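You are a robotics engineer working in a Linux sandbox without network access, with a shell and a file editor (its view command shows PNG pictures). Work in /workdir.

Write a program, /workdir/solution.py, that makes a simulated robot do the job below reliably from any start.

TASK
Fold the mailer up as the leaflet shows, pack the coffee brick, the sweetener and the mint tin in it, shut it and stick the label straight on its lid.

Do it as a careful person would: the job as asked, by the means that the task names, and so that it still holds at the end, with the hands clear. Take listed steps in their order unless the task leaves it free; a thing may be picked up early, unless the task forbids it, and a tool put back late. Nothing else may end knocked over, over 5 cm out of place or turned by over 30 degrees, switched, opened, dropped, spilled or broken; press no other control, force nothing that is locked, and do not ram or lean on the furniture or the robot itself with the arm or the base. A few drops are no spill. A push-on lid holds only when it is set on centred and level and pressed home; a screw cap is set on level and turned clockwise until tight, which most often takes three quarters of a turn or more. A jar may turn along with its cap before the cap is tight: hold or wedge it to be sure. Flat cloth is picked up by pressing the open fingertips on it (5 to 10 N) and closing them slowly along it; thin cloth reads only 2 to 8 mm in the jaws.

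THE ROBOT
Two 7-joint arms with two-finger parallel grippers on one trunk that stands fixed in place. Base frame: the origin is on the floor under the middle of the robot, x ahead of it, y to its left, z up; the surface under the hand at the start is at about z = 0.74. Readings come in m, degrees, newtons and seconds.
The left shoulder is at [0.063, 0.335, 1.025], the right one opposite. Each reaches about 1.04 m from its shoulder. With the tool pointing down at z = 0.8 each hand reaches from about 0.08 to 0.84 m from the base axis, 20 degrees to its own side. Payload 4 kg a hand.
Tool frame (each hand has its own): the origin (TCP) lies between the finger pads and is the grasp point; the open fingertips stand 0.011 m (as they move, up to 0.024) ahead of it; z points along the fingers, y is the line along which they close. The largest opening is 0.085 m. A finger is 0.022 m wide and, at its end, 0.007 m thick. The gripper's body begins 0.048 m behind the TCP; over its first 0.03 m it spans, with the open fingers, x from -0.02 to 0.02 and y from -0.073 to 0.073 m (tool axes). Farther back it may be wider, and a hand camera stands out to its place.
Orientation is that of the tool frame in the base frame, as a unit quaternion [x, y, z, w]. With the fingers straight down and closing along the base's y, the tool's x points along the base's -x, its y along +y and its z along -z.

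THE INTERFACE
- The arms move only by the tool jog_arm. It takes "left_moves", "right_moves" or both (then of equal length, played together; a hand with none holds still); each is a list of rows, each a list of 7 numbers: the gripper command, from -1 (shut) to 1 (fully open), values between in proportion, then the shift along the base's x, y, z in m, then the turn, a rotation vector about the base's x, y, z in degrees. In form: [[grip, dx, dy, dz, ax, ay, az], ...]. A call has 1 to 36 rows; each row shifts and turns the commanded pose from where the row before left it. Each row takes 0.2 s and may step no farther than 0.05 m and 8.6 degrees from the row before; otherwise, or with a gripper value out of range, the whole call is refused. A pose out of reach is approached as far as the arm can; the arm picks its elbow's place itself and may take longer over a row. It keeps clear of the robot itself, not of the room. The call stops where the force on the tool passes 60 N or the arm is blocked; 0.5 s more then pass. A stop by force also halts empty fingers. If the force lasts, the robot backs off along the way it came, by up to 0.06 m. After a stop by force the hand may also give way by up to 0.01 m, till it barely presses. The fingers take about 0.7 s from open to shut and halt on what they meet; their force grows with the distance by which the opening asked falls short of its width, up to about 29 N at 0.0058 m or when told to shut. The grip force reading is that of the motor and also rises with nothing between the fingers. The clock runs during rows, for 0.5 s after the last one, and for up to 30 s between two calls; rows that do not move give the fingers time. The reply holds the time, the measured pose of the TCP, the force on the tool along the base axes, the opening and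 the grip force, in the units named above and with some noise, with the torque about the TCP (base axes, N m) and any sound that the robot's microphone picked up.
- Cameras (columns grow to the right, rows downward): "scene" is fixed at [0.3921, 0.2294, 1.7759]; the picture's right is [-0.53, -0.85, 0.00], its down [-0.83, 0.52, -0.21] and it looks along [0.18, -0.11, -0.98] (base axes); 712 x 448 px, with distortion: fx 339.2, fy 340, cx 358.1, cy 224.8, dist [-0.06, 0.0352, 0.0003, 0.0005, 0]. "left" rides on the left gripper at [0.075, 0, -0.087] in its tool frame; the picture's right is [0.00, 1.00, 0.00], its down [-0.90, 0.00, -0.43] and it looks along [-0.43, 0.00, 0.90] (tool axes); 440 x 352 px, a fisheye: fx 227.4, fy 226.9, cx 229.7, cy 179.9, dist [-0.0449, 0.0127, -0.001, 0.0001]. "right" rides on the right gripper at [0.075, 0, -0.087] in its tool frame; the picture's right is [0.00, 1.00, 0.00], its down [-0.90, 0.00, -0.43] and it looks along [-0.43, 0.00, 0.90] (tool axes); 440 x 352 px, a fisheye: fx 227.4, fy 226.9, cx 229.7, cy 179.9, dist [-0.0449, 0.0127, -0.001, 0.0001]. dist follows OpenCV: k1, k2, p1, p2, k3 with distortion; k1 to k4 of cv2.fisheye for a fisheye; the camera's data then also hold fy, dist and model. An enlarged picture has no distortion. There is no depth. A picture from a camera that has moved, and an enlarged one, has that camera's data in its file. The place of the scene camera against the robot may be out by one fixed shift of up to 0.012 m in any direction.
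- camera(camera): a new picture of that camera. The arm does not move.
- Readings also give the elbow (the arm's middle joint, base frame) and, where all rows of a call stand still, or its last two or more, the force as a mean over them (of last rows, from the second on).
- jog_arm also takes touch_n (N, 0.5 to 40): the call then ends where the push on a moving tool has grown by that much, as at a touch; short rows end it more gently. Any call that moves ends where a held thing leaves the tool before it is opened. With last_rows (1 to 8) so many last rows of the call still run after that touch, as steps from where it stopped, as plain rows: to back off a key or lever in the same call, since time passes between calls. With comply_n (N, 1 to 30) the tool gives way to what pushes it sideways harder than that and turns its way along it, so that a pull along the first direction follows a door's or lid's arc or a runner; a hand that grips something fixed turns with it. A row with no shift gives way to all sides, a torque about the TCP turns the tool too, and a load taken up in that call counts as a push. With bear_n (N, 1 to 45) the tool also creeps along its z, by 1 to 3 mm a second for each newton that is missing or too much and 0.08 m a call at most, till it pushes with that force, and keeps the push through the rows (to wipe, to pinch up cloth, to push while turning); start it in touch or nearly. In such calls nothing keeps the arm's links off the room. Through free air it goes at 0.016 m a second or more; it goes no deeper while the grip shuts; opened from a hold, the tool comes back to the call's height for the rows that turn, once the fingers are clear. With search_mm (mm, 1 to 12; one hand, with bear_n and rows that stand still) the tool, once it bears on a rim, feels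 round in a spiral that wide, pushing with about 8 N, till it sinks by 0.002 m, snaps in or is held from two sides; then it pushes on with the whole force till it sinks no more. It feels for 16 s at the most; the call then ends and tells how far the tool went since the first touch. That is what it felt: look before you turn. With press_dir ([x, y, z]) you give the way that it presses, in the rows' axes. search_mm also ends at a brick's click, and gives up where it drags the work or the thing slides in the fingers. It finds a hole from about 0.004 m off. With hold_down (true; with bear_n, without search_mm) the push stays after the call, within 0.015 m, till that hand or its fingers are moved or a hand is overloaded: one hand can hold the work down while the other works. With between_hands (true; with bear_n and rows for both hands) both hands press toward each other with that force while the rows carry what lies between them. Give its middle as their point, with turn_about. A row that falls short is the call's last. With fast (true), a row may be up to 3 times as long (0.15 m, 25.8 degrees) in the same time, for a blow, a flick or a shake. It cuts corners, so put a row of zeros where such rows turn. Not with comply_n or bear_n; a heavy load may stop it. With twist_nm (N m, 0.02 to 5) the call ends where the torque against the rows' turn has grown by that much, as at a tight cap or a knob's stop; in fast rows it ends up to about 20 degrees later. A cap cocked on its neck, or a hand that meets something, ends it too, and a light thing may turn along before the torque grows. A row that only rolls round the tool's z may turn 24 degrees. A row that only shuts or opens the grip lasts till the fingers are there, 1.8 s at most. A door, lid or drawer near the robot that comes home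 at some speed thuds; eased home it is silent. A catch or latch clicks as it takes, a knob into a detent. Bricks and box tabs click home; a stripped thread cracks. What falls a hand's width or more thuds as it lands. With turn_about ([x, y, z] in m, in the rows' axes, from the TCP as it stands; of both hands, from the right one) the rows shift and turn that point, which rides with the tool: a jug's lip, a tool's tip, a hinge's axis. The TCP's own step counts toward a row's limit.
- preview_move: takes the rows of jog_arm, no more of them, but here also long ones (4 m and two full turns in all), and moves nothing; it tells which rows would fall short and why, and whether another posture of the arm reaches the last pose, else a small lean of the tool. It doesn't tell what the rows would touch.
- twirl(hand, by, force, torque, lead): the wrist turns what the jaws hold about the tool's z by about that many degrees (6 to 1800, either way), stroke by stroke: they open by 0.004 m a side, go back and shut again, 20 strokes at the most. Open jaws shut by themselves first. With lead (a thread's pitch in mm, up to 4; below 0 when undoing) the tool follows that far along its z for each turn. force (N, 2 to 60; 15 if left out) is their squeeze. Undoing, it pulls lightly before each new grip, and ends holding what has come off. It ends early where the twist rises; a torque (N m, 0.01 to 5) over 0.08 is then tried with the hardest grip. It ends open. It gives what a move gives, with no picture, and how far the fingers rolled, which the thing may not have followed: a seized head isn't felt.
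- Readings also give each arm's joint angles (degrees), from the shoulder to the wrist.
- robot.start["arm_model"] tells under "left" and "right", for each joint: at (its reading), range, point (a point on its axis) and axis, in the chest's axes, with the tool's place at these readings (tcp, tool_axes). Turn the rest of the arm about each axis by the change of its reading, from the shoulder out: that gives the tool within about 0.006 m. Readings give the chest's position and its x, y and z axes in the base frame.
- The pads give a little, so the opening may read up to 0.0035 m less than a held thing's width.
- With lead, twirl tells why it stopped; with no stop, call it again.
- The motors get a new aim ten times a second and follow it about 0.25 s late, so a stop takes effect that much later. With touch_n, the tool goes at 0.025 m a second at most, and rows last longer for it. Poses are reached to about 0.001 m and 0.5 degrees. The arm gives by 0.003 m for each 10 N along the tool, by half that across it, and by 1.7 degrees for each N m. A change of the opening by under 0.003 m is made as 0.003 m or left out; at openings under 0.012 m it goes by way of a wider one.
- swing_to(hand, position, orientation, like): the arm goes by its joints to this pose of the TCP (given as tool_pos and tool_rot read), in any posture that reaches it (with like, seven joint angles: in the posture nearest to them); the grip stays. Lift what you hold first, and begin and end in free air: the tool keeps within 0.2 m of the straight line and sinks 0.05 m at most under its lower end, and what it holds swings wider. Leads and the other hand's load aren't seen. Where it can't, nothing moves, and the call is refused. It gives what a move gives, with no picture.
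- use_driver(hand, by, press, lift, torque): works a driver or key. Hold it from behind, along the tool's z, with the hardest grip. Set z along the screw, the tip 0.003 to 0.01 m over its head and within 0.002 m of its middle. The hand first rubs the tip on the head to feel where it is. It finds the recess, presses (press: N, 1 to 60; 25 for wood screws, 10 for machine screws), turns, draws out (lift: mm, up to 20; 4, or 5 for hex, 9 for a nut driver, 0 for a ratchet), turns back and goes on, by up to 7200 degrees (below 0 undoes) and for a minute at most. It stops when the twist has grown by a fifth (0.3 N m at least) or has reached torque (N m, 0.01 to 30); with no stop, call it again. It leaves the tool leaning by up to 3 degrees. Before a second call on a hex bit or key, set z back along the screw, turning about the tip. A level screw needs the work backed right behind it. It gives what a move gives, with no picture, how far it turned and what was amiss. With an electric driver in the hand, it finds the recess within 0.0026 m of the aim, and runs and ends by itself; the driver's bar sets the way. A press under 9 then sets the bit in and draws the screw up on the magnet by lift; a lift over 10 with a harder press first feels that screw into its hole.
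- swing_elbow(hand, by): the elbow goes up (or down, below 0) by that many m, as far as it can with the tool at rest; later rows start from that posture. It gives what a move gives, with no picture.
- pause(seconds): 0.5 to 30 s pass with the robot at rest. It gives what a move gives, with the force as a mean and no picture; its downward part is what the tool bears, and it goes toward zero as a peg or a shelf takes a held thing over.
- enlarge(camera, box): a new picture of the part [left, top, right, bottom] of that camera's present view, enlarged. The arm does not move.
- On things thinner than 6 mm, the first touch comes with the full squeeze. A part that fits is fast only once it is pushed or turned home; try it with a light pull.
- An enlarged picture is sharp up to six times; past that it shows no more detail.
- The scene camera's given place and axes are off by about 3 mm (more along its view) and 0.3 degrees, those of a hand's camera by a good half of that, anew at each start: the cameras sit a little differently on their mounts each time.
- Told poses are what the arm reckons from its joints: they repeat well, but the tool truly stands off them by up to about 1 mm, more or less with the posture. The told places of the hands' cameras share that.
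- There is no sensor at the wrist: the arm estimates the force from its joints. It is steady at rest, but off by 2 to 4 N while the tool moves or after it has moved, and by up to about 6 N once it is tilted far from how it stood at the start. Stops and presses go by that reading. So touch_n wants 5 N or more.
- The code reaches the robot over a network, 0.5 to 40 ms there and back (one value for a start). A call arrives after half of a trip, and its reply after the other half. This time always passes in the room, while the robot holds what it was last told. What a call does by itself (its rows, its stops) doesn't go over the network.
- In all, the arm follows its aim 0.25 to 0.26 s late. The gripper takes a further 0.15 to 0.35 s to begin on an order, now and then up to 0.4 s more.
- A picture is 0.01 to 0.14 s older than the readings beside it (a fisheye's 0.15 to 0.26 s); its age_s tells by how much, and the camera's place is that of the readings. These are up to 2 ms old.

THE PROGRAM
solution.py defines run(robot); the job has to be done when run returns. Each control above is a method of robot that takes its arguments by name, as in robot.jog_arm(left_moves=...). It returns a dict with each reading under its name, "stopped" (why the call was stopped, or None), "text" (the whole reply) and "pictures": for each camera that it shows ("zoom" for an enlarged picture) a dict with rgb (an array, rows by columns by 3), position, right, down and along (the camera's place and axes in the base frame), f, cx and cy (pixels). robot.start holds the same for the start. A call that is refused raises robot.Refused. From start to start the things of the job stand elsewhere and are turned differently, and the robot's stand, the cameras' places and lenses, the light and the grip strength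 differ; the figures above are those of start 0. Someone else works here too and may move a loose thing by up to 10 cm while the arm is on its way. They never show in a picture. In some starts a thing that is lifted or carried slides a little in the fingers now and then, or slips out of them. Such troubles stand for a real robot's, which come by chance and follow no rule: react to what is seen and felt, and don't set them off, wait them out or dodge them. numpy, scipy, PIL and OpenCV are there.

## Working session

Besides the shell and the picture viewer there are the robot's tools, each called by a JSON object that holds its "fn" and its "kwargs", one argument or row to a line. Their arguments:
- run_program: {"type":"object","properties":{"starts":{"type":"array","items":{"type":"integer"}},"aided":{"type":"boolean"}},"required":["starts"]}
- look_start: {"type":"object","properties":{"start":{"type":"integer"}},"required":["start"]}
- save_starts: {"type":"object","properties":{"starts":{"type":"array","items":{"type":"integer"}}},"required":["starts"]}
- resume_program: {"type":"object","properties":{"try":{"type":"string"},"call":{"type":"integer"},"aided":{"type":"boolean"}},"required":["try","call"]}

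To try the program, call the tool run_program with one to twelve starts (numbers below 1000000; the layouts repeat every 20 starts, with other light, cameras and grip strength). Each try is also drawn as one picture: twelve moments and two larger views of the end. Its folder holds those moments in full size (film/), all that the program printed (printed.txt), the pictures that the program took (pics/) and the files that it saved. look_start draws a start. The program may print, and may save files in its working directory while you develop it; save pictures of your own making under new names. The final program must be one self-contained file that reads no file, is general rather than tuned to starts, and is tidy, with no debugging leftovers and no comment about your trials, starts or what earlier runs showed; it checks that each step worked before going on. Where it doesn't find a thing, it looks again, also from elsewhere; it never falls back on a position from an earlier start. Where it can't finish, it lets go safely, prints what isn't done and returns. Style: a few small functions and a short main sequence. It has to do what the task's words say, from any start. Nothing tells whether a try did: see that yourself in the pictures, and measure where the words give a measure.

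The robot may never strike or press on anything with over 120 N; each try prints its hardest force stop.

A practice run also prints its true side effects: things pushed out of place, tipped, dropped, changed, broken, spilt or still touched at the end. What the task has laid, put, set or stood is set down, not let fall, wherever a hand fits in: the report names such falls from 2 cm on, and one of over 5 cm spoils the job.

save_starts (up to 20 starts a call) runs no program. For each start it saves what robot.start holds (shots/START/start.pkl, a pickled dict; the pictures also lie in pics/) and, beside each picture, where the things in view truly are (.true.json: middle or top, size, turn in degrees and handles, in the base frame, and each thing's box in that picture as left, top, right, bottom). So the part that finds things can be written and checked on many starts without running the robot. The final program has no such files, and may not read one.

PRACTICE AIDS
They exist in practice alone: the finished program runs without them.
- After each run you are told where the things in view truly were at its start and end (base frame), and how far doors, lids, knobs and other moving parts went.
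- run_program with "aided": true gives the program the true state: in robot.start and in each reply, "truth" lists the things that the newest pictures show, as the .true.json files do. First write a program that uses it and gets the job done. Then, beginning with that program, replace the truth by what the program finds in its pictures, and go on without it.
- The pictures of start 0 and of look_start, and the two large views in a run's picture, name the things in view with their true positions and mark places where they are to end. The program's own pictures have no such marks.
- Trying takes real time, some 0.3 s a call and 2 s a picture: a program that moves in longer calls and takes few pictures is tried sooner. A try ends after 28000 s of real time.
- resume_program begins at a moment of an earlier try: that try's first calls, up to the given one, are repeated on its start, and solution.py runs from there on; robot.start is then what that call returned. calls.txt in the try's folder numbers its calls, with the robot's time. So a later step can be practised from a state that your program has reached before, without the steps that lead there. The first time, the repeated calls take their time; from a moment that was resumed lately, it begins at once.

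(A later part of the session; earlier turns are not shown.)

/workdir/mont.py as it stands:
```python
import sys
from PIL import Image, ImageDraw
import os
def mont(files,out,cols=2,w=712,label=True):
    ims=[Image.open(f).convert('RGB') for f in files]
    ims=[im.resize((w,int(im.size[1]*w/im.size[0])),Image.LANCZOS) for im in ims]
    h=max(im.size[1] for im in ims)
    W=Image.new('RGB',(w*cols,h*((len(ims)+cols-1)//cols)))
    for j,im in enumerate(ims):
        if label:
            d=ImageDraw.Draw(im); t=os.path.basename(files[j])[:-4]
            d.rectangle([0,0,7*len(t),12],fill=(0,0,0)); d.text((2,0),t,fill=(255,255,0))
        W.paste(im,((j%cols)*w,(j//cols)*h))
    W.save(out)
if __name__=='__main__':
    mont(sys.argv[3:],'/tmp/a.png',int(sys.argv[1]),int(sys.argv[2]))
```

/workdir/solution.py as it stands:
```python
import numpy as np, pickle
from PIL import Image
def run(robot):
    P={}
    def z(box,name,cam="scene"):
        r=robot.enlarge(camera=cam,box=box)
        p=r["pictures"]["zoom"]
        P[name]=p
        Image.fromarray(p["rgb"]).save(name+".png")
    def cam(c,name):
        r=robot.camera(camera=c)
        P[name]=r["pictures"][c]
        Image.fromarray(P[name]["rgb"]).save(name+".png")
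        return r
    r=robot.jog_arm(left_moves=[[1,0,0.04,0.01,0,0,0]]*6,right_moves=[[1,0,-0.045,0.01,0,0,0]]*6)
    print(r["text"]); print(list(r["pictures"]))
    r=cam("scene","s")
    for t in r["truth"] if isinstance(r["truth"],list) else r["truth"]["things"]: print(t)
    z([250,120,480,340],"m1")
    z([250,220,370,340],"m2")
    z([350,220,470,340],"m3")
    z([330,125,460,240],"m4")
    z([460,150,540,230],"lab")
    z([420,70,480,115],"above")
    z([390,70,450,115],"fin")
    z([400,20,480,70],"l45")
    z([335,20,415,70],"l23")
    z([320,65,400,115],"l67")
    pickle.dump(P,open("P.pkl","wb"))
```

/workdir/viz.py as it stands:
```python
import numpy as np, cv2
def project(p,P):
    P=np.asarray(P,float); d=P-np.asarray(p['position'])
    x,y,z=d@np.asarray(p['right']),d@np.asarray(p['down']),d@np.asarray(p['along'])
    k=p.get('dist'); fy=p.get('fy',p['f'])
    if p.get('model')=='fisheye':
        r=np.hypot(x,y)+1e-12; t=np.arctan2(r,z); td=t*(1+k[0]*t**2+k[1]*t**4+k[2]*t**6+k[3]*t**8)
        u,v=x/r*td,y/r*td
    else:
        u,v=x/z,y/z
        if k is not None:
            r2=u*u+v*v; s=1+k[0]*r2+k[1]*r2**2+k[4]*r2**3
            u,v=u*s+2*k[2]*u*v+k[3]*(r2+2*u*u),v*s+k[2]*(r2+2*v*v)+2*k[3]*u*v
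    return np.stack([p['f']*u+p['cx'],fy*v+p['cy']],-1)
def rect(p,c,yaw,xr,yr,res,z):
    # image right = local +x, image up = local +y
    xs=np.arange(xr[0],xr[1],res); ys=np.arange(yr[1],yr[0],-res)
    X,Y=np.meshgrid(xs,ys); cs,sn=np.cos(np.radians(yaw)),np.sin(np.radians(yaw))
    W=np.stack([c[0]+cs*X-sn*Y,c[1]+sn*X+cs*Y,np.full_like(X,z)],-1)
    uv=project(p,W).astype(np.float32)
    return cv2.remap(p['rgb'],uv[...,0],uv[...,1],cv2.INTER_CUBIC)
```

View /tmp/a.png

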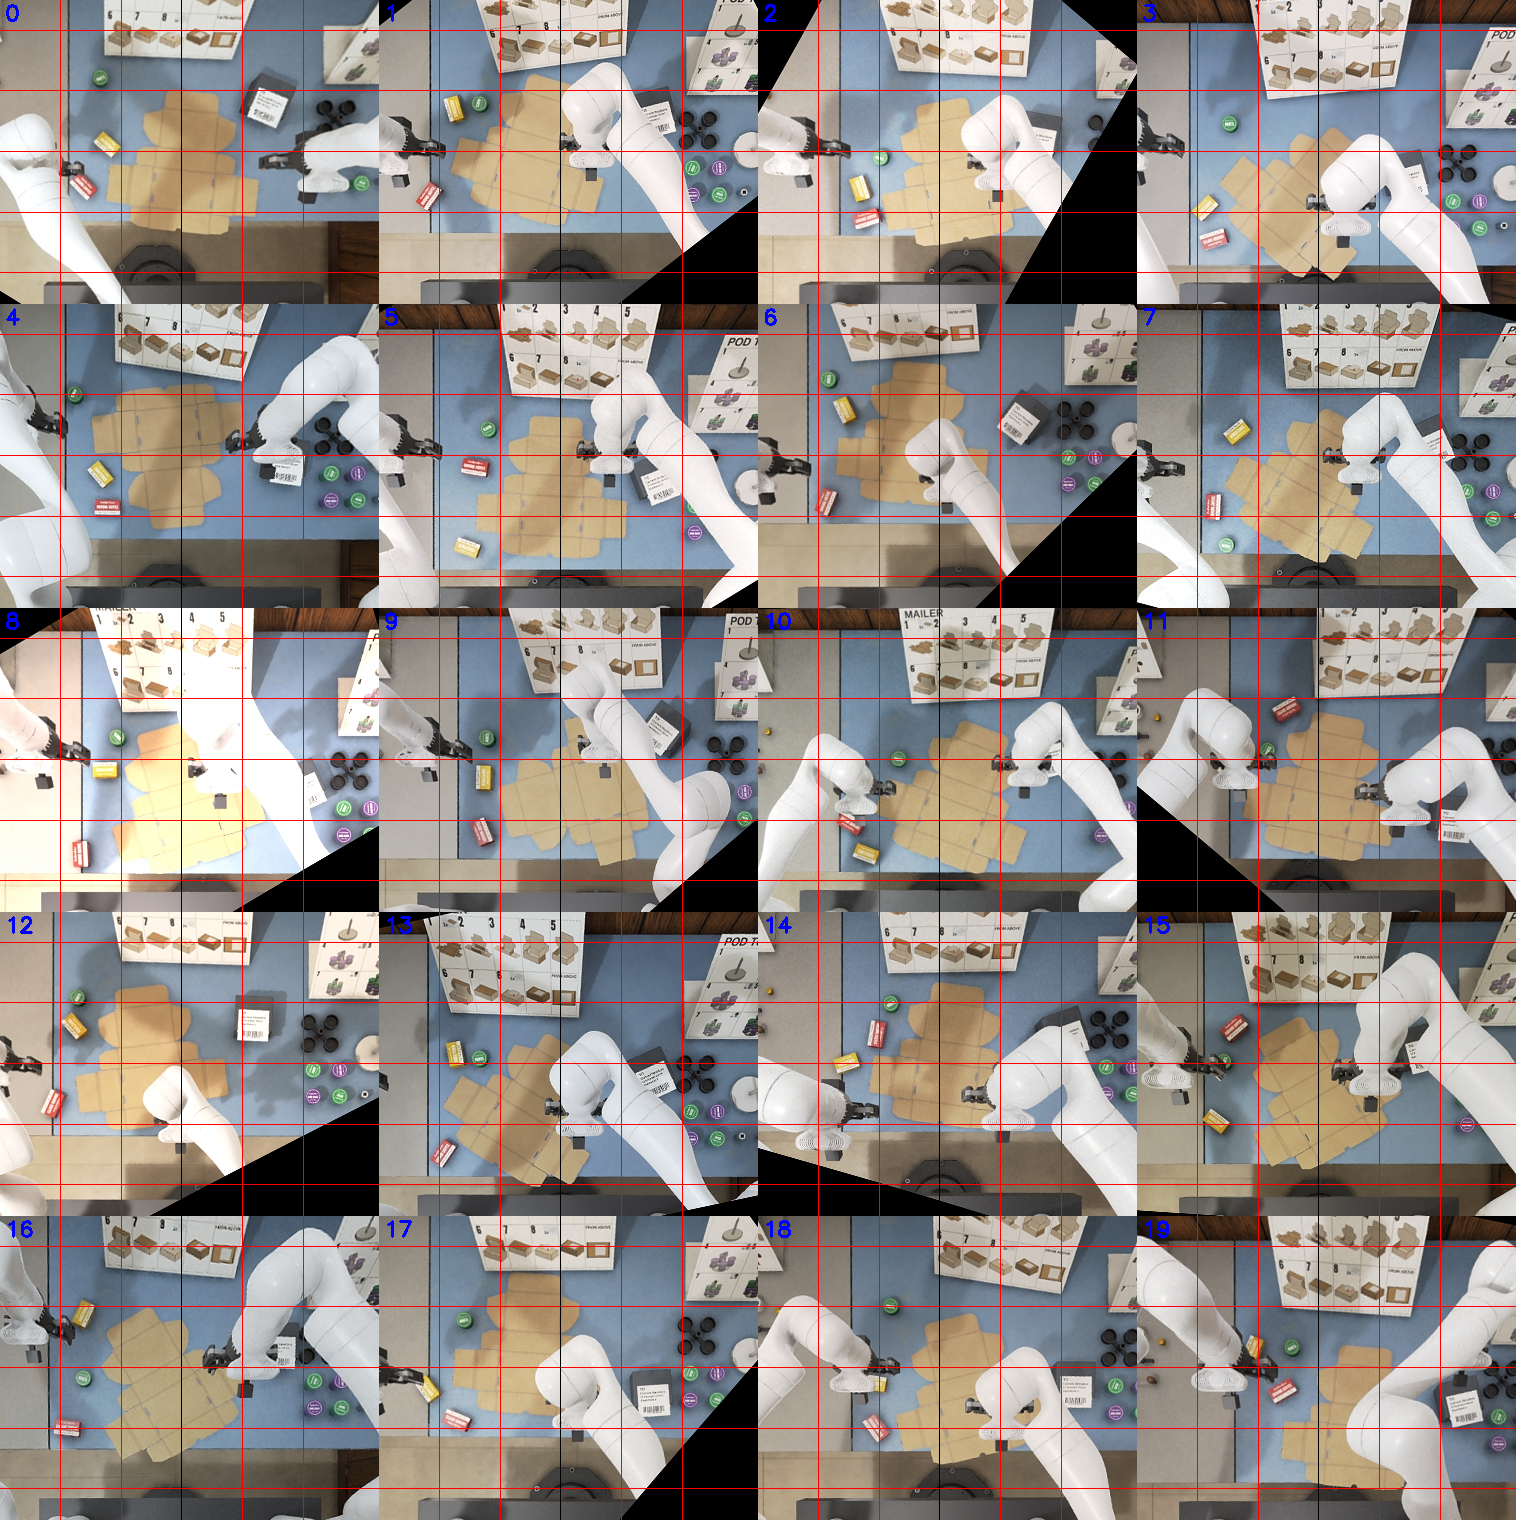

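```bash
mkdir -p /workdir/dev && cd /workdir && cat > dev/lib0.py <<'EOF'
import numpy as np, cv2, pickle
from scipy.spatial.transform import Rotation as Rot
from PIL import Image
np.set_printoptions(precision=4, suppress=True, linewidth=160)
X, Y, Z = np.eye(3)
def unit(v): v=np.asarray(v,float); return v/np.linalg.norm(v)
def rot(axis,deg): return Rot.from_rotvec(np.radians(deg)*unit(axis)).as_matrix()
def tool(along, cam):
    z=unit(along); x=unit(np.asarray(cam,float)-z*np.dot(cam,z)); return np.column_stack([x,np.cross(z,x),z])
def project(p,P):
    P=np.asarray(P,float); d=P-np.asarray(p['position'])
    x,y,z=d@np.asarray(p['right']),d@np.asarray(p['down']),d@np.asarray(p['along'])
    k=p.get('dist'); fy=p.get('fy',p['f'])
    if p.get('model')=='fisheye':
        r=np.hypot(x,y)+1e-12; t=np.arctan2(r,z); td=t*(1+k[0]*t**2+k[1]*t**4+k[2]*t**6+k[3]*t**8)
        u,v=x/r*td,y/r*td
    else:
        u,v=x/z,y/z
        if k is not None:
            r2=u*u+v*v; s=1+k[0]*r2+k[1]*r2**2+k[4]*r2**3
            u,v=u*s+2*k[2]*u*v+k[3]*(r2+2*u*u),v*s+k[2]*(r2+2*v*v)+2*k[3]*u*v
    return np.stack([p['f']*u+p['cx'],fy*v+p['cy']],-1)
TIP=0.024
class Bot:
    def __init__(s,robot):
        s.r=robot; s.last=robot.start; s.cmd={}; s.grip={}; s.pics=dict(robot.start.get('pictures',{})); s.T={}; s.n=0
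        for h in ('left','right'):
            s.cmd[h]=s.pose(h); s.grip[h]=float(np.clip(s.last[h+'_opening']/0.0425-1,-1,1))
            if s.grip[h]<-0.9: s.grip[h]=-1
        s.note(robot.start)
    def note(s,r):
        if 'left_tool_pos' in r: s.last=r
        s.pics.update(r.get('pictures') or {})
        t=r.get('truth')
        if t:
            s.now={}
            for x in (t if isinstance(t,list) else t['things']): s.T[x['name']]=x; s.now[x['name']]=x
        return r
    def pose(s,h):
        R=Rot.from_quat(s.last[h+'_tool_rot']).as_matrix()
        return np.array(s.last[h+'_tool_pos'])+R[:,2]*TIP,R
    def sync(s,h): s.cmd[h]=s.pose(h)
    def move(s,left=None,right=None,speed=0.15,turn=40,wait=0,**kw):
        """each: list of (tip, R, grip) waypoints, None = keep"""
        W={h:(w if isinstance(w,list) else [w]) for h,w in (('left',left),('right',right)) if w is not None}
        rows={h:[] for h in W}
        for k in range(max(len(w) for w in W.values())):
            goal={};n=1
            for h,w in W.items():
                p0,R0=s.cmd[h]; g=list(w[min(k,len(w)-1)])+[None,None]
                p1=p0 if g[0] is None else np.asarray(g[0],float); R1=R0 if g[1] is None else g[1]
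                if g[2] is not None: s.grip[h]=g[2]
                rv=Rot.from_matrix(R1@R0.T).as_rotvec(); goal[h]=(p0,R0,p1,R1,rv)
                n=max(n,int(np.ceil(np.linalg.norm(p1-p0)/(min(speed,0.22)*0.2)-1e-6)),int(np.ceil(np.degrees(np.linalg.norm(rv))/(min(turn,42)*0.2)-1e-6)))
            for h,(p0,R0,p1,R1,rv) in goal.items():
                prev=p0-R0[:,2]*TIP
                for i in range(1,n+1):
                    R=Rot.from_rotvec(rv*i/n).as_matrix()@R0; t=p0+(p1-p0)*i/n-R[:,2]*TIP
                    rows[h].append([float(s.grip[h]),*map(float,t-prev),*map(float,np.degrees(rv)/n)]); prev=t
                s.cmd[h]=(p1,R1)
        for h in rows: rows[h]+=[[float(s.grip[h]),0,0,0,0,0,0]]*wait
        N=len(next(iter(rows.values())))
        for i in range(0,N,36):
            r=s.note(s.r.jog_arm(**{h+'_moves':v[i:i+36] for h,v in rows.items()},**kw)); s.n+=1
            if r['stopped']:
                print('   STOP',r['stopped'])
                for h in rows: s.sync(h)
                break
        if 'bear_n' in kw or 'comply_n' in kw:
            for h in rows: s.sync(h)
        return r
    def frame(s):
        m=s.T['mailer']; R=rot(Z,m['yaw']); s.O=np.array([*m['centre'][:2],0.74]); s.R=R
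        n=s.T.get('mailer left outer wall') or s.T.get('mailer right outer wall')
    def P(s,x,y,z): return s.O+s.R@np.array([x,y,z])/1000
    def D(s,x,y,z): return s.R@np.array([x,y,z],float)
    def loc(s,p): return np.round(s.R.T@(np.asarray(p)-s.O)*1000,1)
    def rep(s,tag,hs=('left','right')):
        o=tag+' t=%.0f'%s.last['clock']
        for h in hs:
            o+=' | %s %s err %s F %s'%(h[0],s.loc(s.pose(h)[0]),np.round(s.R.T@(s.pose(h)[0]-s.cmd[h][0])*1000,1),np.round(s.R.T@s.last[h+'_contact_force'],1))
        print(o)
    def ang(s):
        ab=lambda n:''.join(w[0] for w in n.split()[1:]) if n not in('mailer lid',) else 'lid'
        m=s.now.get('mailer')
        print('    ',(s.loc(m['centre']),m['yaw'],m['tilt']) if m else '',' '.join('%s=%.0f'%(ab(n),t['now']) for n,t in sorted(s.now.items()) if 'now' in t and n.startswith('mailer')))
    def shot(s,name,c=(0,50,0),half=0.25,cam='scene'):
        if cam!='scene':
            r=s.note(s.r.camera(camera=cam)); Image.fromarray(r['pictures'][cam]['rgb']).save(name+'.png'); return r['pictures'][cam]
        if 'scene' not in s.pics: s.note(s.r.camera(camera='scene'))
        p=s.pics['scene']; u,v=project(p,s.P(*c)); w=half*p['f']/np.linalg.norm(s.P(*c)-p['position'])
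        box=[int(max(0,u-w*1.3)),int(max(0,v-w)),int(min(712,u+w*1.3)),int(min(448,v+w))]
        r=s.note(s.r.enlarge(camera='scene',box=box)); Image.fromarray(r['pictures']['zoom']['rgb']).save(name+'.png'); return r['pictures']['zoom']
EOF
cat > dev/e1.py <<'EOF'
def run(robot):
    b=Bot(robot); b.frame(); P,D=b.P,b.D
    RL=tool(D(0.35,0,-1),D(-1,0,0)); 
    RR=tool(D(0,0,-1),D(1,-0.0,0))
    b.move(left=(P(-60,20,100),RL,-1),right=(P(50,-150,100),RR,-1)); b.rep('above')
    print(b.last['text'])
    b.move(left=(P(-60,20,20),),right=(P(50,-150,20),)); b.rep('near')
    b.move(left=(P(-60,20,-10),),speed=0.02,touch_n=6); b.rep('touchL')
    r=b.move(left=(None,),wait=3,bear_n=15,hold_down=True,press_dir=[0,0,-1]); b.rep('hold'); print(r['text'][:300])
    b.move(right=(P(50,-150,-10),),speed=0.02,touch_n=6); b.rep('touchR')
    z0=b.loc(b.pose('right')[0])[2]
    b.move(right=(P(50,-150,z0+2),),wait=2); b.rep('up')
    b.shot('a')
    b.move(right=(P(50,-130,z0+2),),speed=0.01,touch_n=6); b.rep('edge')
    y0=b.loc(b.pose('right')[0])[1]
    b.move(right=(None,),wait=3); b.rep('rest')
    b.shot('b')
    for a in (5,10,20,30,45,60,75,90,105,120):
        t=np.radians(a)
        b.move(right=(P(50,y0+68.5*(1-np.cos(t))-1.5*np.sin(t)+1,z0+2+min(68.5*np.sin(t),45)),),speed=0.03,wait=2); b.rep('a%d'%a)
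        if a in(10,30,60,90,120): b.shot('c%03d'%a); 
        b.ang()
    b.move(right=(P(50,-150,50),),speed=0.05,wait=2); b.rep('back')
    b.shot('d'); b.ang()
EOF
cat dev/lib0.py dev/e1.py > solution.py
```

```text
(no output)
```

{"fn": "run_program", "kwargs": {
  "starts": [12],
  "aided": true
}}

```text
start 12: the program ran to its end; ended at 30 s after 27 calls; force stops 0; side effects: parcel is still touched; picture: runs/004_start12/film.png
truly, at the start (base frame, m): mailer middle [0.539, 0.102, 0.741], turned -83.0 degrees; coffee brick middle [0.475, 0.422, 0.751], turned 156.0 degrees; mailer inside top [0.543, 0.102, 0.743], turned -83.0 degrees; sweetener middle [0.728, 0.353, 0.75], turned -139.0 degrees; mint tin middle [0.823, 0.344, 0.75], turned -29.0 degrees; label middle [0.71, -0.226, 0.815], turned -93.0 degrees; mailer left inner wall middle [0.513, 0.313, 0.741], turned to 0.0 degrees (shut 90.0, open 0.0); mailer left wall top middle [0.518, 0.276, 0.741], turned to 0.0 degrees (shut 90.0, open 0.0); mailer right front ear middle [0.455, -0.039, 0.741], turned to -0.0 degrees (shut 90.0, open 0.0); mailer left outer wall middle [0.522, 0.239, 0.741], turned to 0.0 degrees (shut 90.0, open 0.0); mailer front wall middle [0.439, 0.09, 0.741], turned to 0.0 degrees (shut 90.0, open 0.0); mailer left back ear middle [0.622, 0.243, 0.741], turned to 0.0 degrees (shut 90.0, open 0.0); mailer right outer wall middle [0.555, -0.035, 0.741], turned to 0.0 degrees (shut 90.0, open 0.0); mailer left front ear middle [0.424, 0.219, 0.741], turned to -0.0 degrees (shut 90.0, open 0.0); mailer right wall top middle [0.56, -0.073, 0.741], turned to 0.0 degrees (shut 90.0, open 0.0); mailer right inner wall middle [0.564, -0.11, 0.741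], turned to 0.0 degrees (shut 90.0, open 0.0)
truly, at the end (base frame, m): mailer middle [0.539, 0.102, 0.741], turned -83.0 degrees; coffee brick middle [0.475, 0.422, 0.751], turned 156.0 degrees; mailer inside top [0.543, 0.102, 0.743], turned -83.0 degrees; sweetener middle [0.728, 0.353, 0.75], turned -139.0 degrees; mint tin middle [0.823, 0.344, 0.75], turned -29.0 degrees; label middle [0.71, -0.226, 0.815], turned -93.0 degrees; mailer left outer wall middle [0.523, 0.239, 0.741], turned to 0.0 degrees (shut 90.0, open 0.0); mailer left back ear middle [0.623, 0.243, 0.741], turned to 0.0 degrees (shut 90.0, open 0.0); mailer back wall middle [0.64, 0.114, 0.741], turned to 0.0 degrees (shut 90.0, open 0.0); mailer left wall top middle [0.518, 0.276, 0.742], turned to -0.0 degrees (shut 90.0, open 0.0); mailer left front ear middle [0.425, 0.219, 0.742], turned to 0.0 degrees (shut 90.0, open 0.0); mailer front wall middle [0.439, 0.09, 0.742], turned to 0.0 degrees (shut 90.0, open 0.0); mailer left inner wall middle [0.514, 0.313, 0.742], turned to -0.0 degrees (shut 90.0, open 0.0); mailer right front ear middle [0.456, -0.039, 0.742], turned to -0.0 degrees (shut 90.0, open 0.0); mailer left lid wing middle [0.725, 0.243, 0.741], turned to 0.0 degrees (shut 90.0, open 0.0); mailer lid middle [0.738, 0.126, 0.742], turned to -0.0 degrees (shut 90.0, open 0.0)
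truly, parts that move: mailer left inner wall turns from 90 (shut) to 0 (open) degrees: 0 at the start, 0 to 0 on the way, -0 at the end; mailer left wall top turns from 90 (shut) to 0 (open) degrees: 0 at the start, 0 to 0 on the way, -0 at the end; mailer right front ear turns from 90 (shut) to 0 (open) degrees: -0 at the start, -0 to -0 on the way, -0 at the end; mailer left outer wall turns from 90 (shut) to 0 (open) degrees: 0 at the start, 0 to 0 on the way, 0 at the end; mailer front wall turns from 90 (shut) to 0 (open) degrees: 0 at the start, 0 to 0 on the way, 0 at the end; mailer left back ear turns from 90 (shut) to 0 (open) degrees: 0 at the start, 0 to 0 on the way, 0 at the end; mailer right outer wall turns from 90 (shut) to 0 (open) degrees: 0 at the start, 0 to 0 on the way, 0 at the end; mailer left front ear turns from 90 (shut) to 0 (open) degrees: -0 at the start, -0 to -0 on the way, 0 at the end
[ 0.5  0.6 -0.4]
     (array([0., 0., 1.]), -83.0, 0) bw=0 fw=0 lbe=0 lfe=0 liw=-0 low=0 lwt=-0 rfe=-0 row=0 rwt=-0
a10 t=17 | l [-59.8  20.7   5.9] err [0.  0.2 0. ] F [-3.5 -4.2 15.6] | r [  51.6 -129.6   13.2] err [ 1.6 -0.5 -0.7] F [ 1.2  0.5 -1.5]
     (array([0., 0., 1.]), -83.0, 0) bw=0 fw=0 lbe=0 lfe=0 liw=-0 low=0 lwt=-0 rfe=-0 row=0 rwt=-0
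a20 t=19 | l [-59.8  20.7   5.9] err [0.  0.2 0. ] F [-3.5 -4.3 15.6] | r [  53.6 -127.5   18.8] err [ 3.6 -1.2 -6.6] F [ 0.5  0.6 -1.7]
     (array([0., 0., 1.]), -83.0, 0) bw=0 fw=0 lbe=0 lfe=0 liw=-0 low=0 lwt=-0 rfe=-0 row=0 rwt=-0
a30 t=20 | l [-59.8  20.7   5.9] err [0.1 0.2 0. ] F [-3.4 -4.2 15.6] | r [  53.2 -124.5   29. ] err [ 3.2 -3.  -7.2] F [-0.7  0.9 -2.9]
     (array([0., 0., 1.]), -83.0, 0) bw=0 fw=0 lbe=0 lfe=0 liw=-0 low=0 lwt=-0 rfe=-0 row=0 rwt=-0
a45 t=21 | l [-59.8  20.8   5.9] err [0.1 0.3 0. ] F [-3.6 -4.3 15.6] | r [  53.2 -124.5   29. ] err [  3.2 -13.6 -18. ] F [-0.7  0.9 -2.9]
     (array([0., 0., 1.]), -83.0, 0) bw=0 fw=0 lbe=0 lfe=0 liw=-0 low=0 lwt=-0 rfe=-0 row=0 rwt=-0
a60 t=22 | l [-59.8  20.8   5.9] err [0.1 0.3 0. ] F [-3.4 -4.2 15.7] | r [  54.  -121.6   29. ] err [  4.  -24.7 -18. ] F [-0.3  1.  -2.7]
     (array([0., 0., 1.]), -83.0, 0) bw=0 fw=0 lbe=0 lfe=0 liw=-0 low=0 lwt=-0 rfe=-0 row=0 rwt=-0
a75 t=23 | l [-59.7  20.8   5.9] err [0.2 0.3 0. ] F [-3.3 -4.1 15.5] | r [  54.8 -120.3   28.6] err [  4.8 -39.7 -18.4] F [-0.3  1.  -2. ]
     (array([0., 0., 1.]), -83.0, 0) bw=0 fw=0 lbe=0 lfe=0 liw=-0 low=0 lwt=-0 rfe=-0 row=0 rwt=-0
a90 t=24 | l [-59.7  20.8   5.9] err [0.2 0.3 0. ] F [-3.3 -4.1 15.6] | r [  56.  -117.7   28.7] err [  6.  -54.8 -18.3] F [-1.   1.1 -1.3]
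     (array([0., 0., 1.]), -83.0, 0) bw=0 fw=0 lbe=0 lfe=0 liw=-0 low=0 lwt=-0 rfe=-0 row=0 rwt=-0
a105 t=25 | l [-59.7  20.8   5.9] err [0.2 0.3 0. ] F [-3.2 -4.  15.6] | r [  56.6 -116.4   27.7] err [  6.6 -71.2 -19.3] F [-0.7  1.3 -1.1]
     (array([0., 0., 1.]), -83.0, 0) bw=0 fw=0 lbe=0 lfe=0 liw=-0 low=0 lwt=-0 rfe=-0 row=0 rwt=-0
a120 t=26 | l [-59.7  21.    5.9] err [0.2 0.5 0. ] F [-3.2 -4.1 15.6] | r [  57.4 -112.9   27.9] err [  7.4 -84.5 -19.1] F [-0.2  1.  -1.1]
     (array([0., 0., 1.]), -83.0, 0) bw=0 fw=0 lbe=0 lfe=0 liw=-0 low=0 lwt=-0 rfe=-0 row=0 rwt=-0
back t=30 | l [-59.6  20.9   5.9] err [0.2 0.4 0. ] F [-3.3 -3.9 15.4] | r [  57.1 -234.6   30.7] err [  7.1 -84.6 -19.3] F [-1.4  2.1 -0.9]
     (array([0., 0., 1.]), -83.0, 0) bw=0 fw=0 lbe=0 lfe=0 liw=-0 llw=0 low=0 lwt=-0 lid=-0 rfe=-0
```

```bash
cd /workdir/runs/004_start12; head -48 printed.txt | cut -c1-250; python3 ../../mont.py 3 500 a.png b.png c010.png c030.png c090.png d.png
```

```text
above t=4 | l [-59.7  20.3  99.5] err [ 0.3  0.3 -0.5] F [ 2.  -0.  -1.1] | r [  50.2 -149.5   99.5] err [ 0.2  0.5 -0.5] F [-0.3  2.   0.1]
clock: 3.5
left_tool_pos: [0.551, 0.1717, 0.8621]
left_tool_rot: [0.653, 0.739, -0.113, 0.125]
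left_contact_force: [0.2, -2.0, -1.1]
left_wrist_torque: [-0.05, -0.1, -0.03]
left_opening: 0.0
left_finger_force: 19.1
left_joint angles: [15.7, 36.5, 14.1, 96.1, -36.5, 50.5, -77.3]
left_elbow: [0.3039, 0.267, 1.362]
right_tool_pos: [0.3967, 0.034, 0.8635]
right_tool_rot: [0.748, -0.664, 0.0, 0.0]
right_contact_force: [2.0, 0.5, 0.1]
right_wrist_torque: [-0.07, 0.33, 0.04]
right_opening: 0.0
right_finger_force: 20.1
right_joint angles: [10.0, 74.8, -94.9, 90.1, 74.7, 94.7, 175.4]
right_elbow: [0.4599, -0.2721, 1.1409]
left joints allow a turn about the tool's z of: [330.0, -110.0]
right joints allow a turn about the tool's z of: [360.0, 0.0]
chest position: [-0.0, -0.0001, 1.0248]
chest axes: [[1.0, 0.0, 0.0], [0.0, 1.0, 0.0], [0.0, 0.0, 1.0]]
near t=5 | l [-60.   20.5  20.1] err [0.  0.5 0.1] F [-2.   0.9 -2.5] | r [  49.5 -150.    19.7] err [-0.5 -0.  -0.3] F [ 0.6  0.1 -1.1]
   STOP stopped in row 6 (left hand): the force on the tool changed by as much as was asked; the commanded pose now lies on the row's line, as far along as the tool got
touchL t=6 | l [-59.8  20.5   6.3] err [0. 0. 0.] F [-1.5  0.2 -0.1] | r [  49.6 -150.3   19.8] err [-0.4 -0.3 -0.2] F [ 0.6 -0.1 -1.2]
hold t=8 | l [-59.8  20.5   5.9] err [0. 0. 0.] F [-3.5 -4.7 15.7] | r [  49.6 -150.6   20. ] err [-0.4 -0.6  0. ] F [ 0.6 -0.1 -1.2]
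clock: 7.6
left_tool_pos: [0.5511, 0.1717, 0.7686]
left_tool_rot: [0.654, 0.738, -0.11, 0.125]
left_contact_force: [-5.1, 2.9, 15.7]
left_mean force: [-4.42, 2.88, 13.26]
left_still pressing with: 15
left_wrist_torque: [-0.19, 0.15, 0.0]
left_opening: 0.0
left_finger_force: 15.1
left_joint angles: [
   STOP stopped in row 8 (right hand): the force on the tool changed by as much as was asked; the commanded pose now lies on the row's line, as far along as the tool got
touchR t=10 | l [-59.8  20.5   5.9] err [ 0. -0.  0.] F [-3.5 -4.6 15.7] | r [  50.1 -150.6    0. ] err [0. 0. 0.] F [ 1.   1.9 -0.2]
up t=11 | l [-59.8  20.6   5.9] err [0.  0.1 0. ] F [-3.6 -4.5 15.6] | r [  49.8 -149.9    1.5] err [-0.2  0.1 -0.5] F [ 0.7  1.4 -0.9]
edge t=14 | l [-59.8  20.6   5.9] err [0.  0.1 0. ] F [-3.5 -4.3 15.7] | r [  51.1 -130.9    3. ] err [ 1.1 -0.9  1. ] F [ 1.  -1.1  4.1]
rest t=15 | l [-59.8  20.6   5.9] err [0.  0.1 0. ] F [-3.3 -4.3 15.4] | r [  51.1 -130.9    2.9] err [ 1.1 -0.9  0.9] F [ 0.9 -1.2  3.9]
a5 t=16 | l [-59.8  20.7   5.9] err [0.  0.2 0. ] F [-3.2 -4.2 15.8] | r [  51.4 -129.9    7.5] err [ 1.4 -0.1 -0.5] F [ 0.5  0.6 -0.4]
     (array([0., 0., 1.]), -83.0, 0) bw=0 fw=0 lbe=0 lfe=0 liw=-0 low=0 lwt=-0 rfe=-0 row=0 rwt=-0
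a10 t=17 | l [-59.8  20.7   5.9] err [0.  0.2 0. ] F [-3.5 -4.2 15.6] | r [  51.6 -129.6   13.2] err [ 1.6 -0.5 -0.7] F [ 1.2  0.5 -1.5]
     (array([0., 0., 1.]), -83.0, 0) bw=0 fw=0 lbe=0 lfe=0 liw=-0 low=0 lwt=-0 rfe=-0 row=0 rwt=-0
a20 t=19 | l [-59.8  20.7   5.9] err [0.  0.2 0. ] F [-3.5 -4.3 15.6] | r [  53.6 -127.5   18.8] err [ 3.6 -1.2 -6.6] F [ 0.5  0.6 -1.7]
     (array([0., 0., 1.]), -83.0, 0) bw=0 fw=0 lbe=0 lfe=0 liw=-0 low=0 lwt=-0 rfe=-0 row=0 rwt=-0
a30 t=20 | l [-59.8  20.7   5.9] err [0.1 0.2 0. ] F [-3.4 -4.2 15.6] | r [  53.2 -124.5   29. ] err [ 3.2 -3.  -7.2] F [-0.7  0.9 -2.9]
```

View /tmp/a.png

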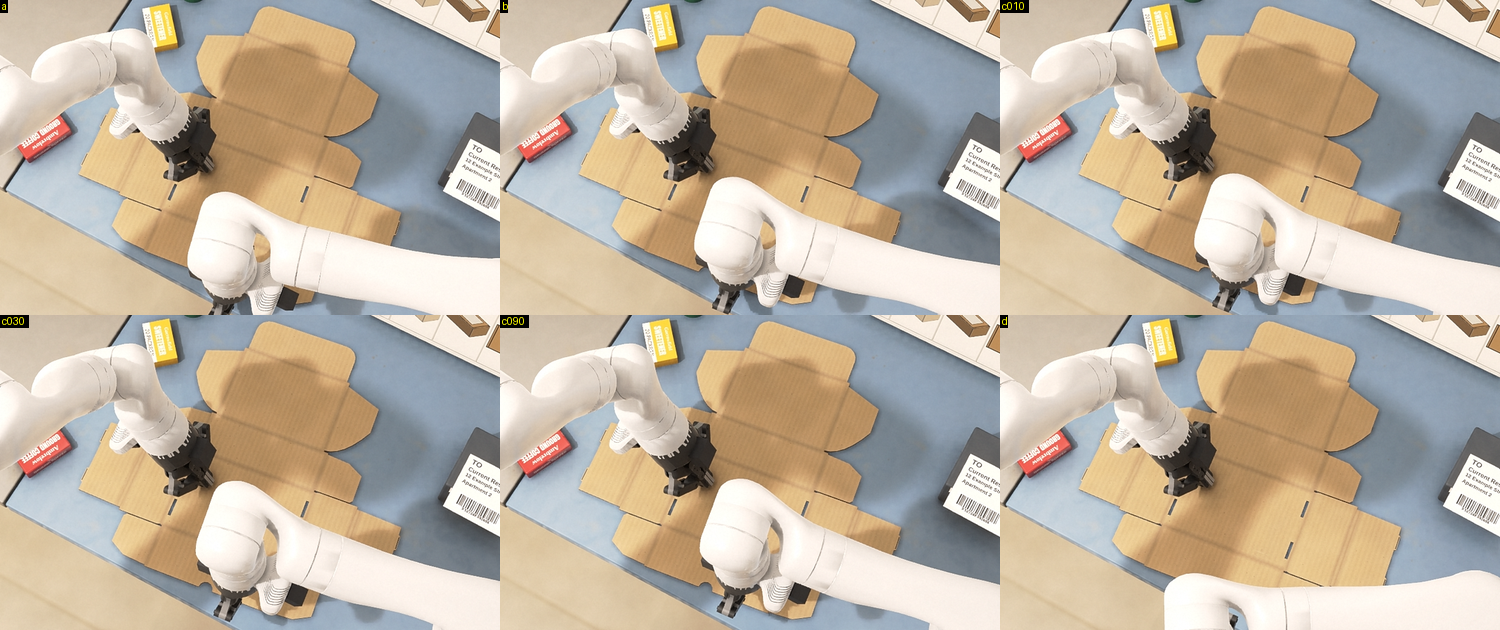

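```bash
cd /workdir && cat > dev/e2.py <<'EOF'
def run(robot):
    b=Bot(robot); b.frame(); P,D=b.P,b.D
    PP={}
    def look(name,c,half):
        r=b.note(robot.camera(camera='left')); p=r['pictures']['left']; PP[name+'_full']=(p,b.pose('right'))
        u,v=project(p,c); w=half*p['f']/np.linalg.norm(c-p['position'])
        r=b.note(robot.enlarge(camera='left',box=[int(max(0,u-w*1.25)),int(max(0,v-w)),int(min(440,u+1.25*w)),int(min(352,v+w))]))
        PP[name]=(r['pictures']['zoom'],b.pose('right')); Image.fromarray(PP[name][0]['rgb']).save(name+'.png')
    c=np.array([0.55,-0.05,0.95])
    look_dir=np.array([0,-1,0.])
    RL=tool(rot(X,-25.5)@look_dir*1,[0,0,1]) if (rot(X,-25.5)@look_dir)[2]>0 else tool(rot(X,25.5)@look_dir,[0,0,1])
    RL=tool([0,-1,0],[0,0,1])
    b.move(left=(c+[0,0.25,0.03],RL,1),right=(c,tool(-Z,-X),-1),wait=3); b.rep('x')
    print(b.last['left_joint angles'],b.last['right_joint angles'])
    look('shut_side',c+[0,0,0.1],0.16)
    b.move(right=(None,None,1),wait=5)
    look('open_side',c+[0,0,0.1],0.16)
    b.move(right=(None,tool(-Z,Y),1),wait=5)
    look('open_front',c+[0,0,0.1],0.16)
    b.move(right=(None,None,-1),wait=5)
    look('shut_front',c+[0,0,0.1],0.16)
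    b.move(left=(c+[0,0.06,-0.06],RL,1),wait=3); b.rep('x')
    look('tip_front',c+[0,0,0.015],0.04)
    b.move(right=(None,None,-0.6),wait=5)
    look('tip_front2',c+[0,0,0.015],0.04)
    b.move(left=(c+[0,0.1,-0.06],RL,1),right=(None,tool(-Z,-X),-1),wait=5)
    look('tip_side',c+[0,0,0.015],0.04)
    pickle.dump(PP,open('P.pkl','wb'))
EOF
cat dev/lib0.py dev/e2.py > solution.py
```

```text
(no output)
```

{"fn": "run_program", "kwargs": {
  "starts": [12],
  "aided": true
}}

```text
start 12: the program ran to its end; ended at 21 s after 21 calls; force stops 0; side effects: none; picture: runs/005_start12/film.png
truly, at the start (base frame, m): mailer middle [0.539, 0.102, 0.741], turned -83.0 degrees; coffee brick middle [0.475, 0.422, 0.751], turned 156.0 degrees; mailer inside top [0.543, 0.102, 0.743], turned -83.0 degrees; sweetener middle [0.728, 0.353, 0.75], turned -139.0 degrees; mint tin middle [0.823, 0.344, 0.75], turned -29.0 degrees; label middle [0.71, -0.226, 0.815], turned -93.0 degrees; mailer left inner wall middle [0.513, 0.313, 0.741], turned to 0.0 degrees (shut 90.0, open 0.0); mailer left wall top middle [0.518, 0.276, 0.741], turned to 0.0 degrees (shut 90.0, open 0.0); mailer right front ear middle [0.455, -0.039, 0.741], turned to -0.0 degrees (shut 90.0, open 0.0); mailer left outer wall middle [0.522, 0.239, 0.741], turned to 0.0 degrees (shut 90.0, open 0.0); mailer front wall middle [0.439, 0.09, 0.741], turned to 0.0 degrees (shut 90.0, open 0.0); mailer left back ear middle [0.622, 0.243, 0.741], turned to 0.0 degrees (shut 90.0, open 0.0); mailer right outer wall middle [0.555, -0.035, 0.741], turned to 0.0 degrees (shut 90.0, open 0.0); mailer left front ear middle [0.424, 0.219, 0.741], turned to -0.0 degrees (shut 90.0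, open 0.0); mailer right wall top middle [0.56, -0.073, 0.741], turned to 0.0 degrees (shut 90.0, open 0.0); mailer right inner wall middle [0.564, -0.11, 0.741], turned to 0.0 degrees (shut 90.0, open 0.0)
truly, at the end (base frame, m): mailer middle [0.539, 0.102, 0.741], turned -83.0 degrees; coffee brick middle [0.475, 0.422, 0.751], turned 156.0 degrees; mailer inside top [0.543, 0.102, 0.743], turned -83.0 degrees; sweetener middle [0.728, 0.353, 0.75], turned -139.0 degrees; mint tin middle [0.823, 0.344, 0.75], turned -29.0 degrees; label middle [0.71, -0.226, 0.815], turned -93.0 degrees; mailer left outer wall middle [0.522, 0.239, 0.741], turned to 0.0 degrees (shut 90.0, open 0.0); mailer left wall top middle [0.518, 0.276, 0.741], turned to 0.0 degrees (shut 90.0, open 0.0); mailer left back ear middle [0.622, 0.243, 0.741], turned to 0.0 degrees (shut 90.0, open 0.0); mailer left front ear middle [0.424, 0.219, 0.741], turned to -0.0 degrees (shut 90.0, open 0.0); mailer back wall middle [0.639, 0.114, 0.741], turned to -0.0 degrees (shut 90.0, open 0.0); mailer left inner wall middle [0.513, 0.313, 0.741], turned to 0.0 degrees (shut 90.0, open 0.0); mailer front wall middle [0.439, 0.09, 0.741], turned to 0.0 degrees (shut 90.0, open 0.0); mailer left lid wing middle [0.725, 0.243, 0.741], turned to 0.0 degrees (shut 90.0, open 0.0); mailer right front ear middle [0.455, -0.039, 0.741], turned to -0.0 degrees (shut 90.0, open 0.0); mailer lid middle [0.738, 0.126, 0.741], turned to -0.0 degrees (shut 90.0, open 0.0)
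truly, parts that move: mailer left inner wall turns from 90 (shut) to 0 (open) degrees: 0 at the start, 0 to 0 on the way, 0 at the end; mailer left wall top turns from 90 (shut) to 0 (open) degrees: 0 at the start, 0 to 0 on the way, 0 at the end; mailer right front ear turns from 90 (shut) to 0 (open) degrees: -0 at the start, -0 to -0 on the way, -0 at the end; mailer left outer wall turns from 90 (shut) to 0 (open) degrees: 0 at the start, 0 to 0 on the way, 0 at the end; mailer front wall turns from 90 (shut) to 0 (open) degrees: 0 at the start, 0 to 0 on the way, 0 at the end; mailer left back ear turns from 90 (shut) to 0 (open) degrees: 0 at the start, 0 to 0 on the way, 0 at the end; mailer right outer wall turns from 90 (shut) to 0 (open) degrees: 0 at the start, 0 to 0 on the way, 0 at the end; mailer left front ear turns from 90 (shut) to 0 (open) degrees: -0 at the start, -0 to -0 on the way, -0 at the end
x t=2 | l [-220.2   17.8  223.9] err [-124.2   -5.1  -16.1] F [-1.4 -0.8 -1.6] | r [131.9 -93.9 226.2] err [-20.3 -86.3  16.2] F [-0.8  2.2 -0.7]
[1.1, 52.4, 45.4, 62.2, -51.9, 117.3, -175.4] [32.8, 28.2, -4.4, 79.8, 2.1, 72.3, 142.7]
x t=15 | l [-31.5  -5.8 134.5] err [-124.2   -5.5  -15.5] F [-1.5  0.5  0.3] | r [131.8 -94.  226.2] err [-20.4 -86.4  16.2] F [-2.7  1.2 -1.2]
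```

```bash
cd /workdir/runs/005_start12; python3 ../../mont.py 4 390 shut_side.png open_side.png open_front.png shut_front.png tip_front.png tip_front2.png tip_side.png; cat calls.txt | head -3
```

```text
1 2.2 s jog_arm
2 2.2 s camera
3 2.2 s enlarge
```

View /tmp/a.png

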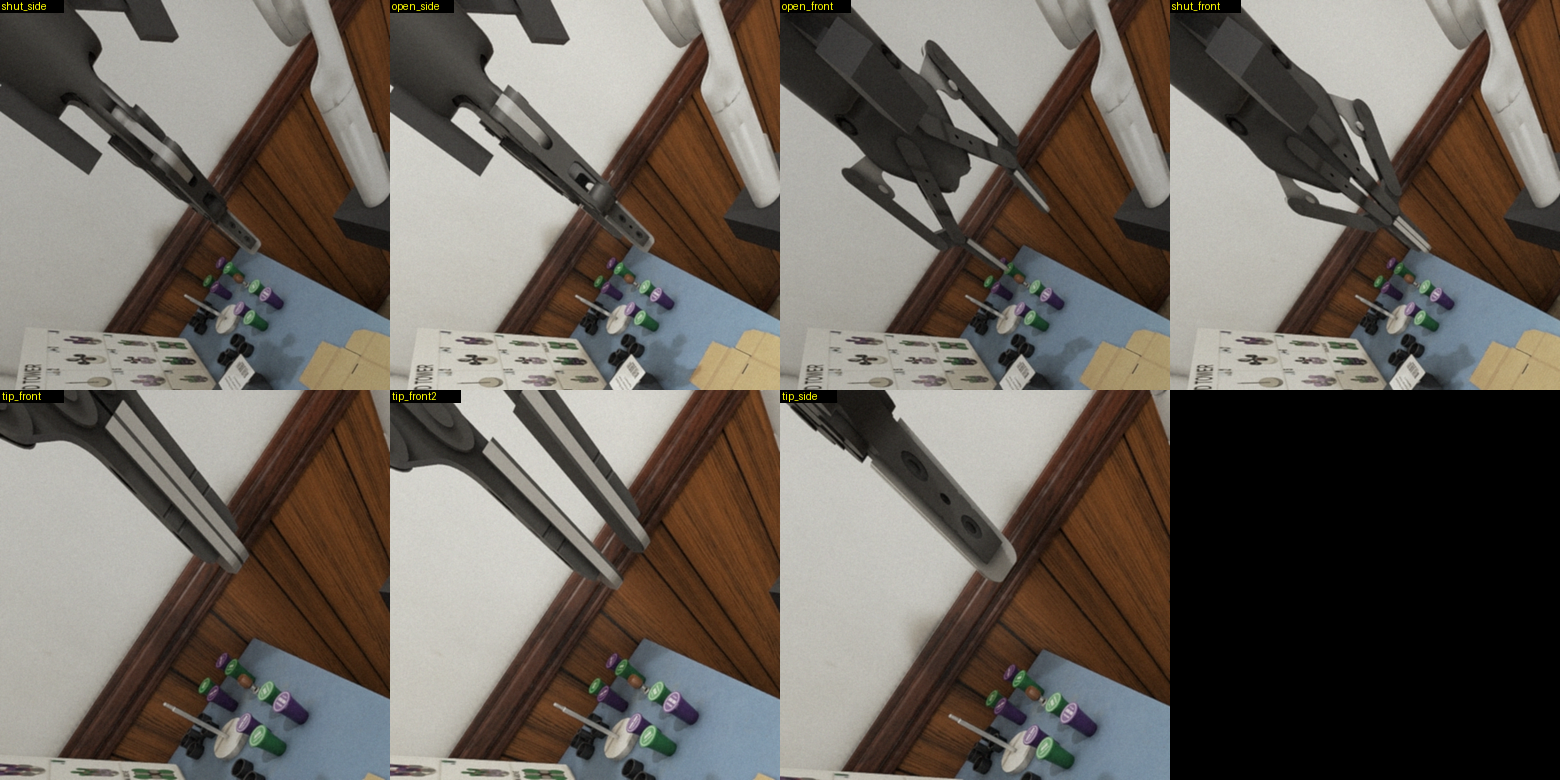

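```bash
cd /workdir && python3 -c "
import pickle,numpy as np,cv2
from viz import *
from PIL import Image
P=pickle.load(open('runs/005_start12/P.pkl','rb'))
def rv(n,ax,ext,zr,res,step,off=0):
    p,(tip,R)=P[n]
    us=np.arange(-ext,ext,res); zs=np.arange(zr[0],zr[1],res)
    U,Zz=np.meshgrid(us,zs)
    o=R[:,1-ax]*np.sign(R[:,1-ax]@(p['position']-tip))*off
    W=tip+o+U[...,None]*R[:,ax]+Zz[...,None]*R[:,2]
    uv=project(p,W).astype(np.float32)
    im=cv2.remap(p['rgb'],uv[...,0],uv[...,1],cv2.INTER_CUBIC)
    im=np.clip(im*1.6,0,255).astype(np.uint8)
    for u in np.arange(-ext,ext,step):
        k=int(round((u+ext)/res)); cv2.line(im,(k,0),(k,2000),(255,0,0) if abs(u)<1e-6 else (0,160,255),1)
    for z in np.arange(zr[0],zr[1],step):
        k=int(round((z-zr[0])/res)); cv2.line(im,(0,k),(2000,k),(255,0,0) if abs(z)<1e-6 else (0,160,255),1)
    return im
a=np.hstack([rv(n,ax,0.1,(-0.24,0.02),0.0005,0.02) for n,ax in [('shut_side_full',0),('shut_front',1),('open_front',1)]])
b=np.hstack([rv(n,ax,0.02,(-0.045,0.005),0.0001,0.005,o) for n,ax,o in [('tip_side',0,0.004),('tip_front',1,0.011),('tip_front2',1,0.011)]])
Image.fromarray(np.vstack([a,b[:,:a.shape[1]]])).save('/tmp/a.png')
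"
```

```text
(no output)
```

View /tmp/a.png

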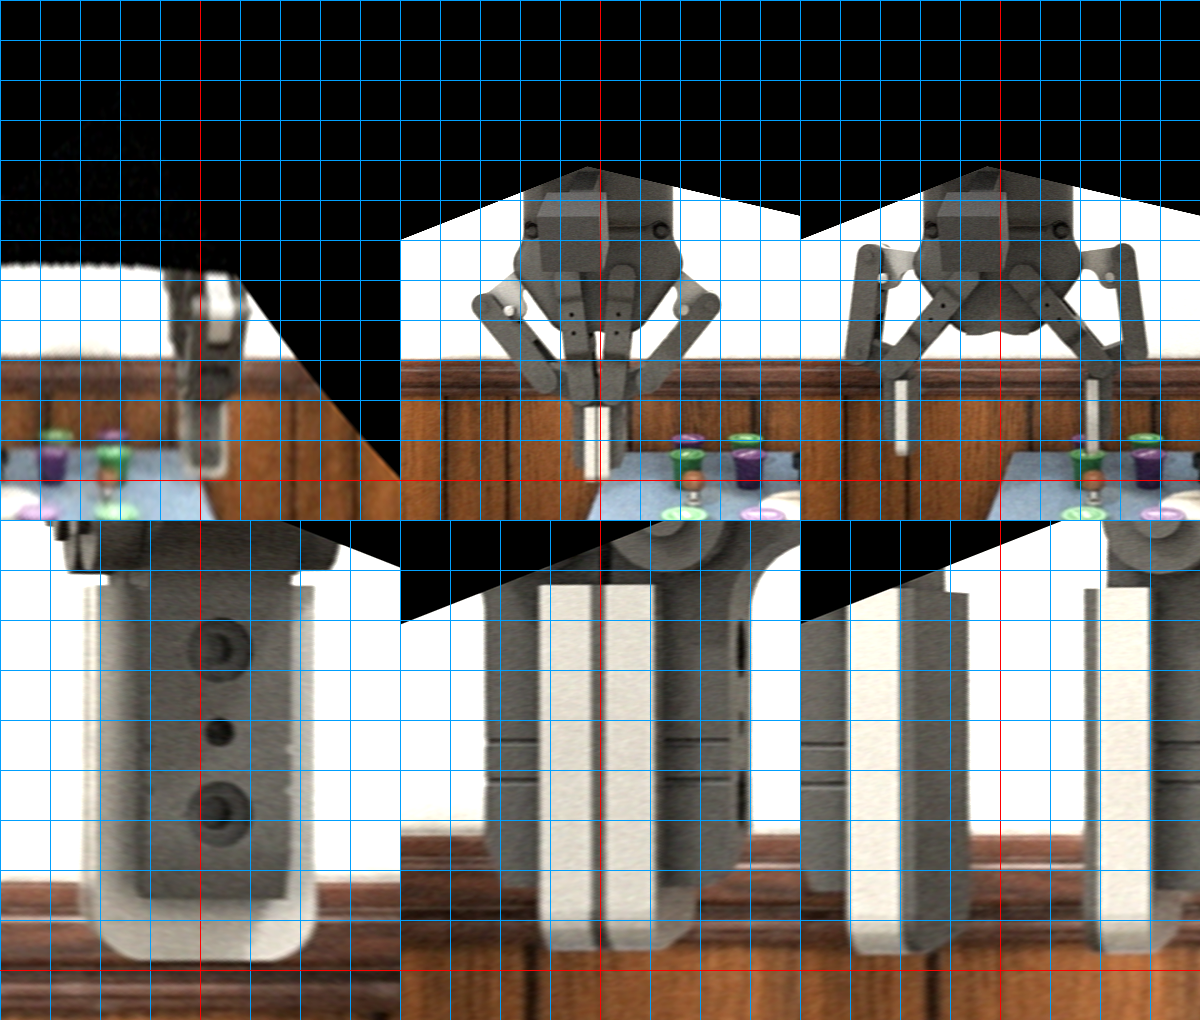

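```bash
cd /workdir && python3 - <<'EOF'
s=open('dev/lib0.py').read()
s=s.replace("TIP=0.024","TIP=0.0235")
s=s.replace("""            if r['stopped']:
                print('   STOP',r['stopped'])""","""            for l in r['text'].split('\\n'):
                if any(w in l for w in ('short','sound','click','heard','note','reach')): print('   TEXT',l[:200])
            if r['stopped']:
                print('   STOP',r['stopped'][:90])""")
open('dev/lib0.py','w').write(s)
EOF
cat > dev/e1.py <<'EOF'
def run(robot):
    b=Bot(robot); b.frame(); P,D=b.P,b.D
    RL=tool(D(0.5,0,-1),D(-1,0,0)); 
    RR=tool(D(0,0,-1),D(0,-1,0))
    b.move(left=(P(-60,20,60),RL,-1),right=(P(60,-152,60),RR,-1)); b.rep('above')
    print(b.last['left_joint angles'],b.last['right_joint angles'])
    b.move(left=(P(-60,20,14),),right=(P(60,-152,8),)); 
    b.move(left=(P(-60,20,-10),),speed=0.02,touch_n=6); b.rep('touchL')
    r=b.move(left=(None,),wait=3,bear_n=15,hold_down=True,press_dir=[0,0,-1]); b.rep('hold')
    for z in (3,2,1,0,-1,-2,-1,0,0.5):
        b.move(right=(P(60,-152,z),),speed=0.02,wait=1); b.rep('z%.1f'%z,['right'])
    for y in (-147,-146,-145,-144,-143):
        b.move(right=(P(60,y,0.5),),speed=0.02,wait=1); b.rep('y%.1f'%y,['right'])
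    y0=-143
    for a in (2,5,10,20,30,45,60,75,90,105,120):
        t=np.radians(a)
        b.move(right=(P(60,y0+68.5*(1-np.cos(t)),0.5+min(68.5*np.sin(t),45)),),speed=0.03,wait=1); b.rep('a%d'%a,['right'])
        if a in(10,30,60,90,120): b.shot('c%03d'%a); 
        b.ang()
    b.move(right=(P(60,-150,50),),speed=0.05,wait=2); b.rep('back')
    b.shot('d'); b.ang()
EOF
cat dev/lib0.py dev/e1.py > solution.py
```

```text
(no output)
```

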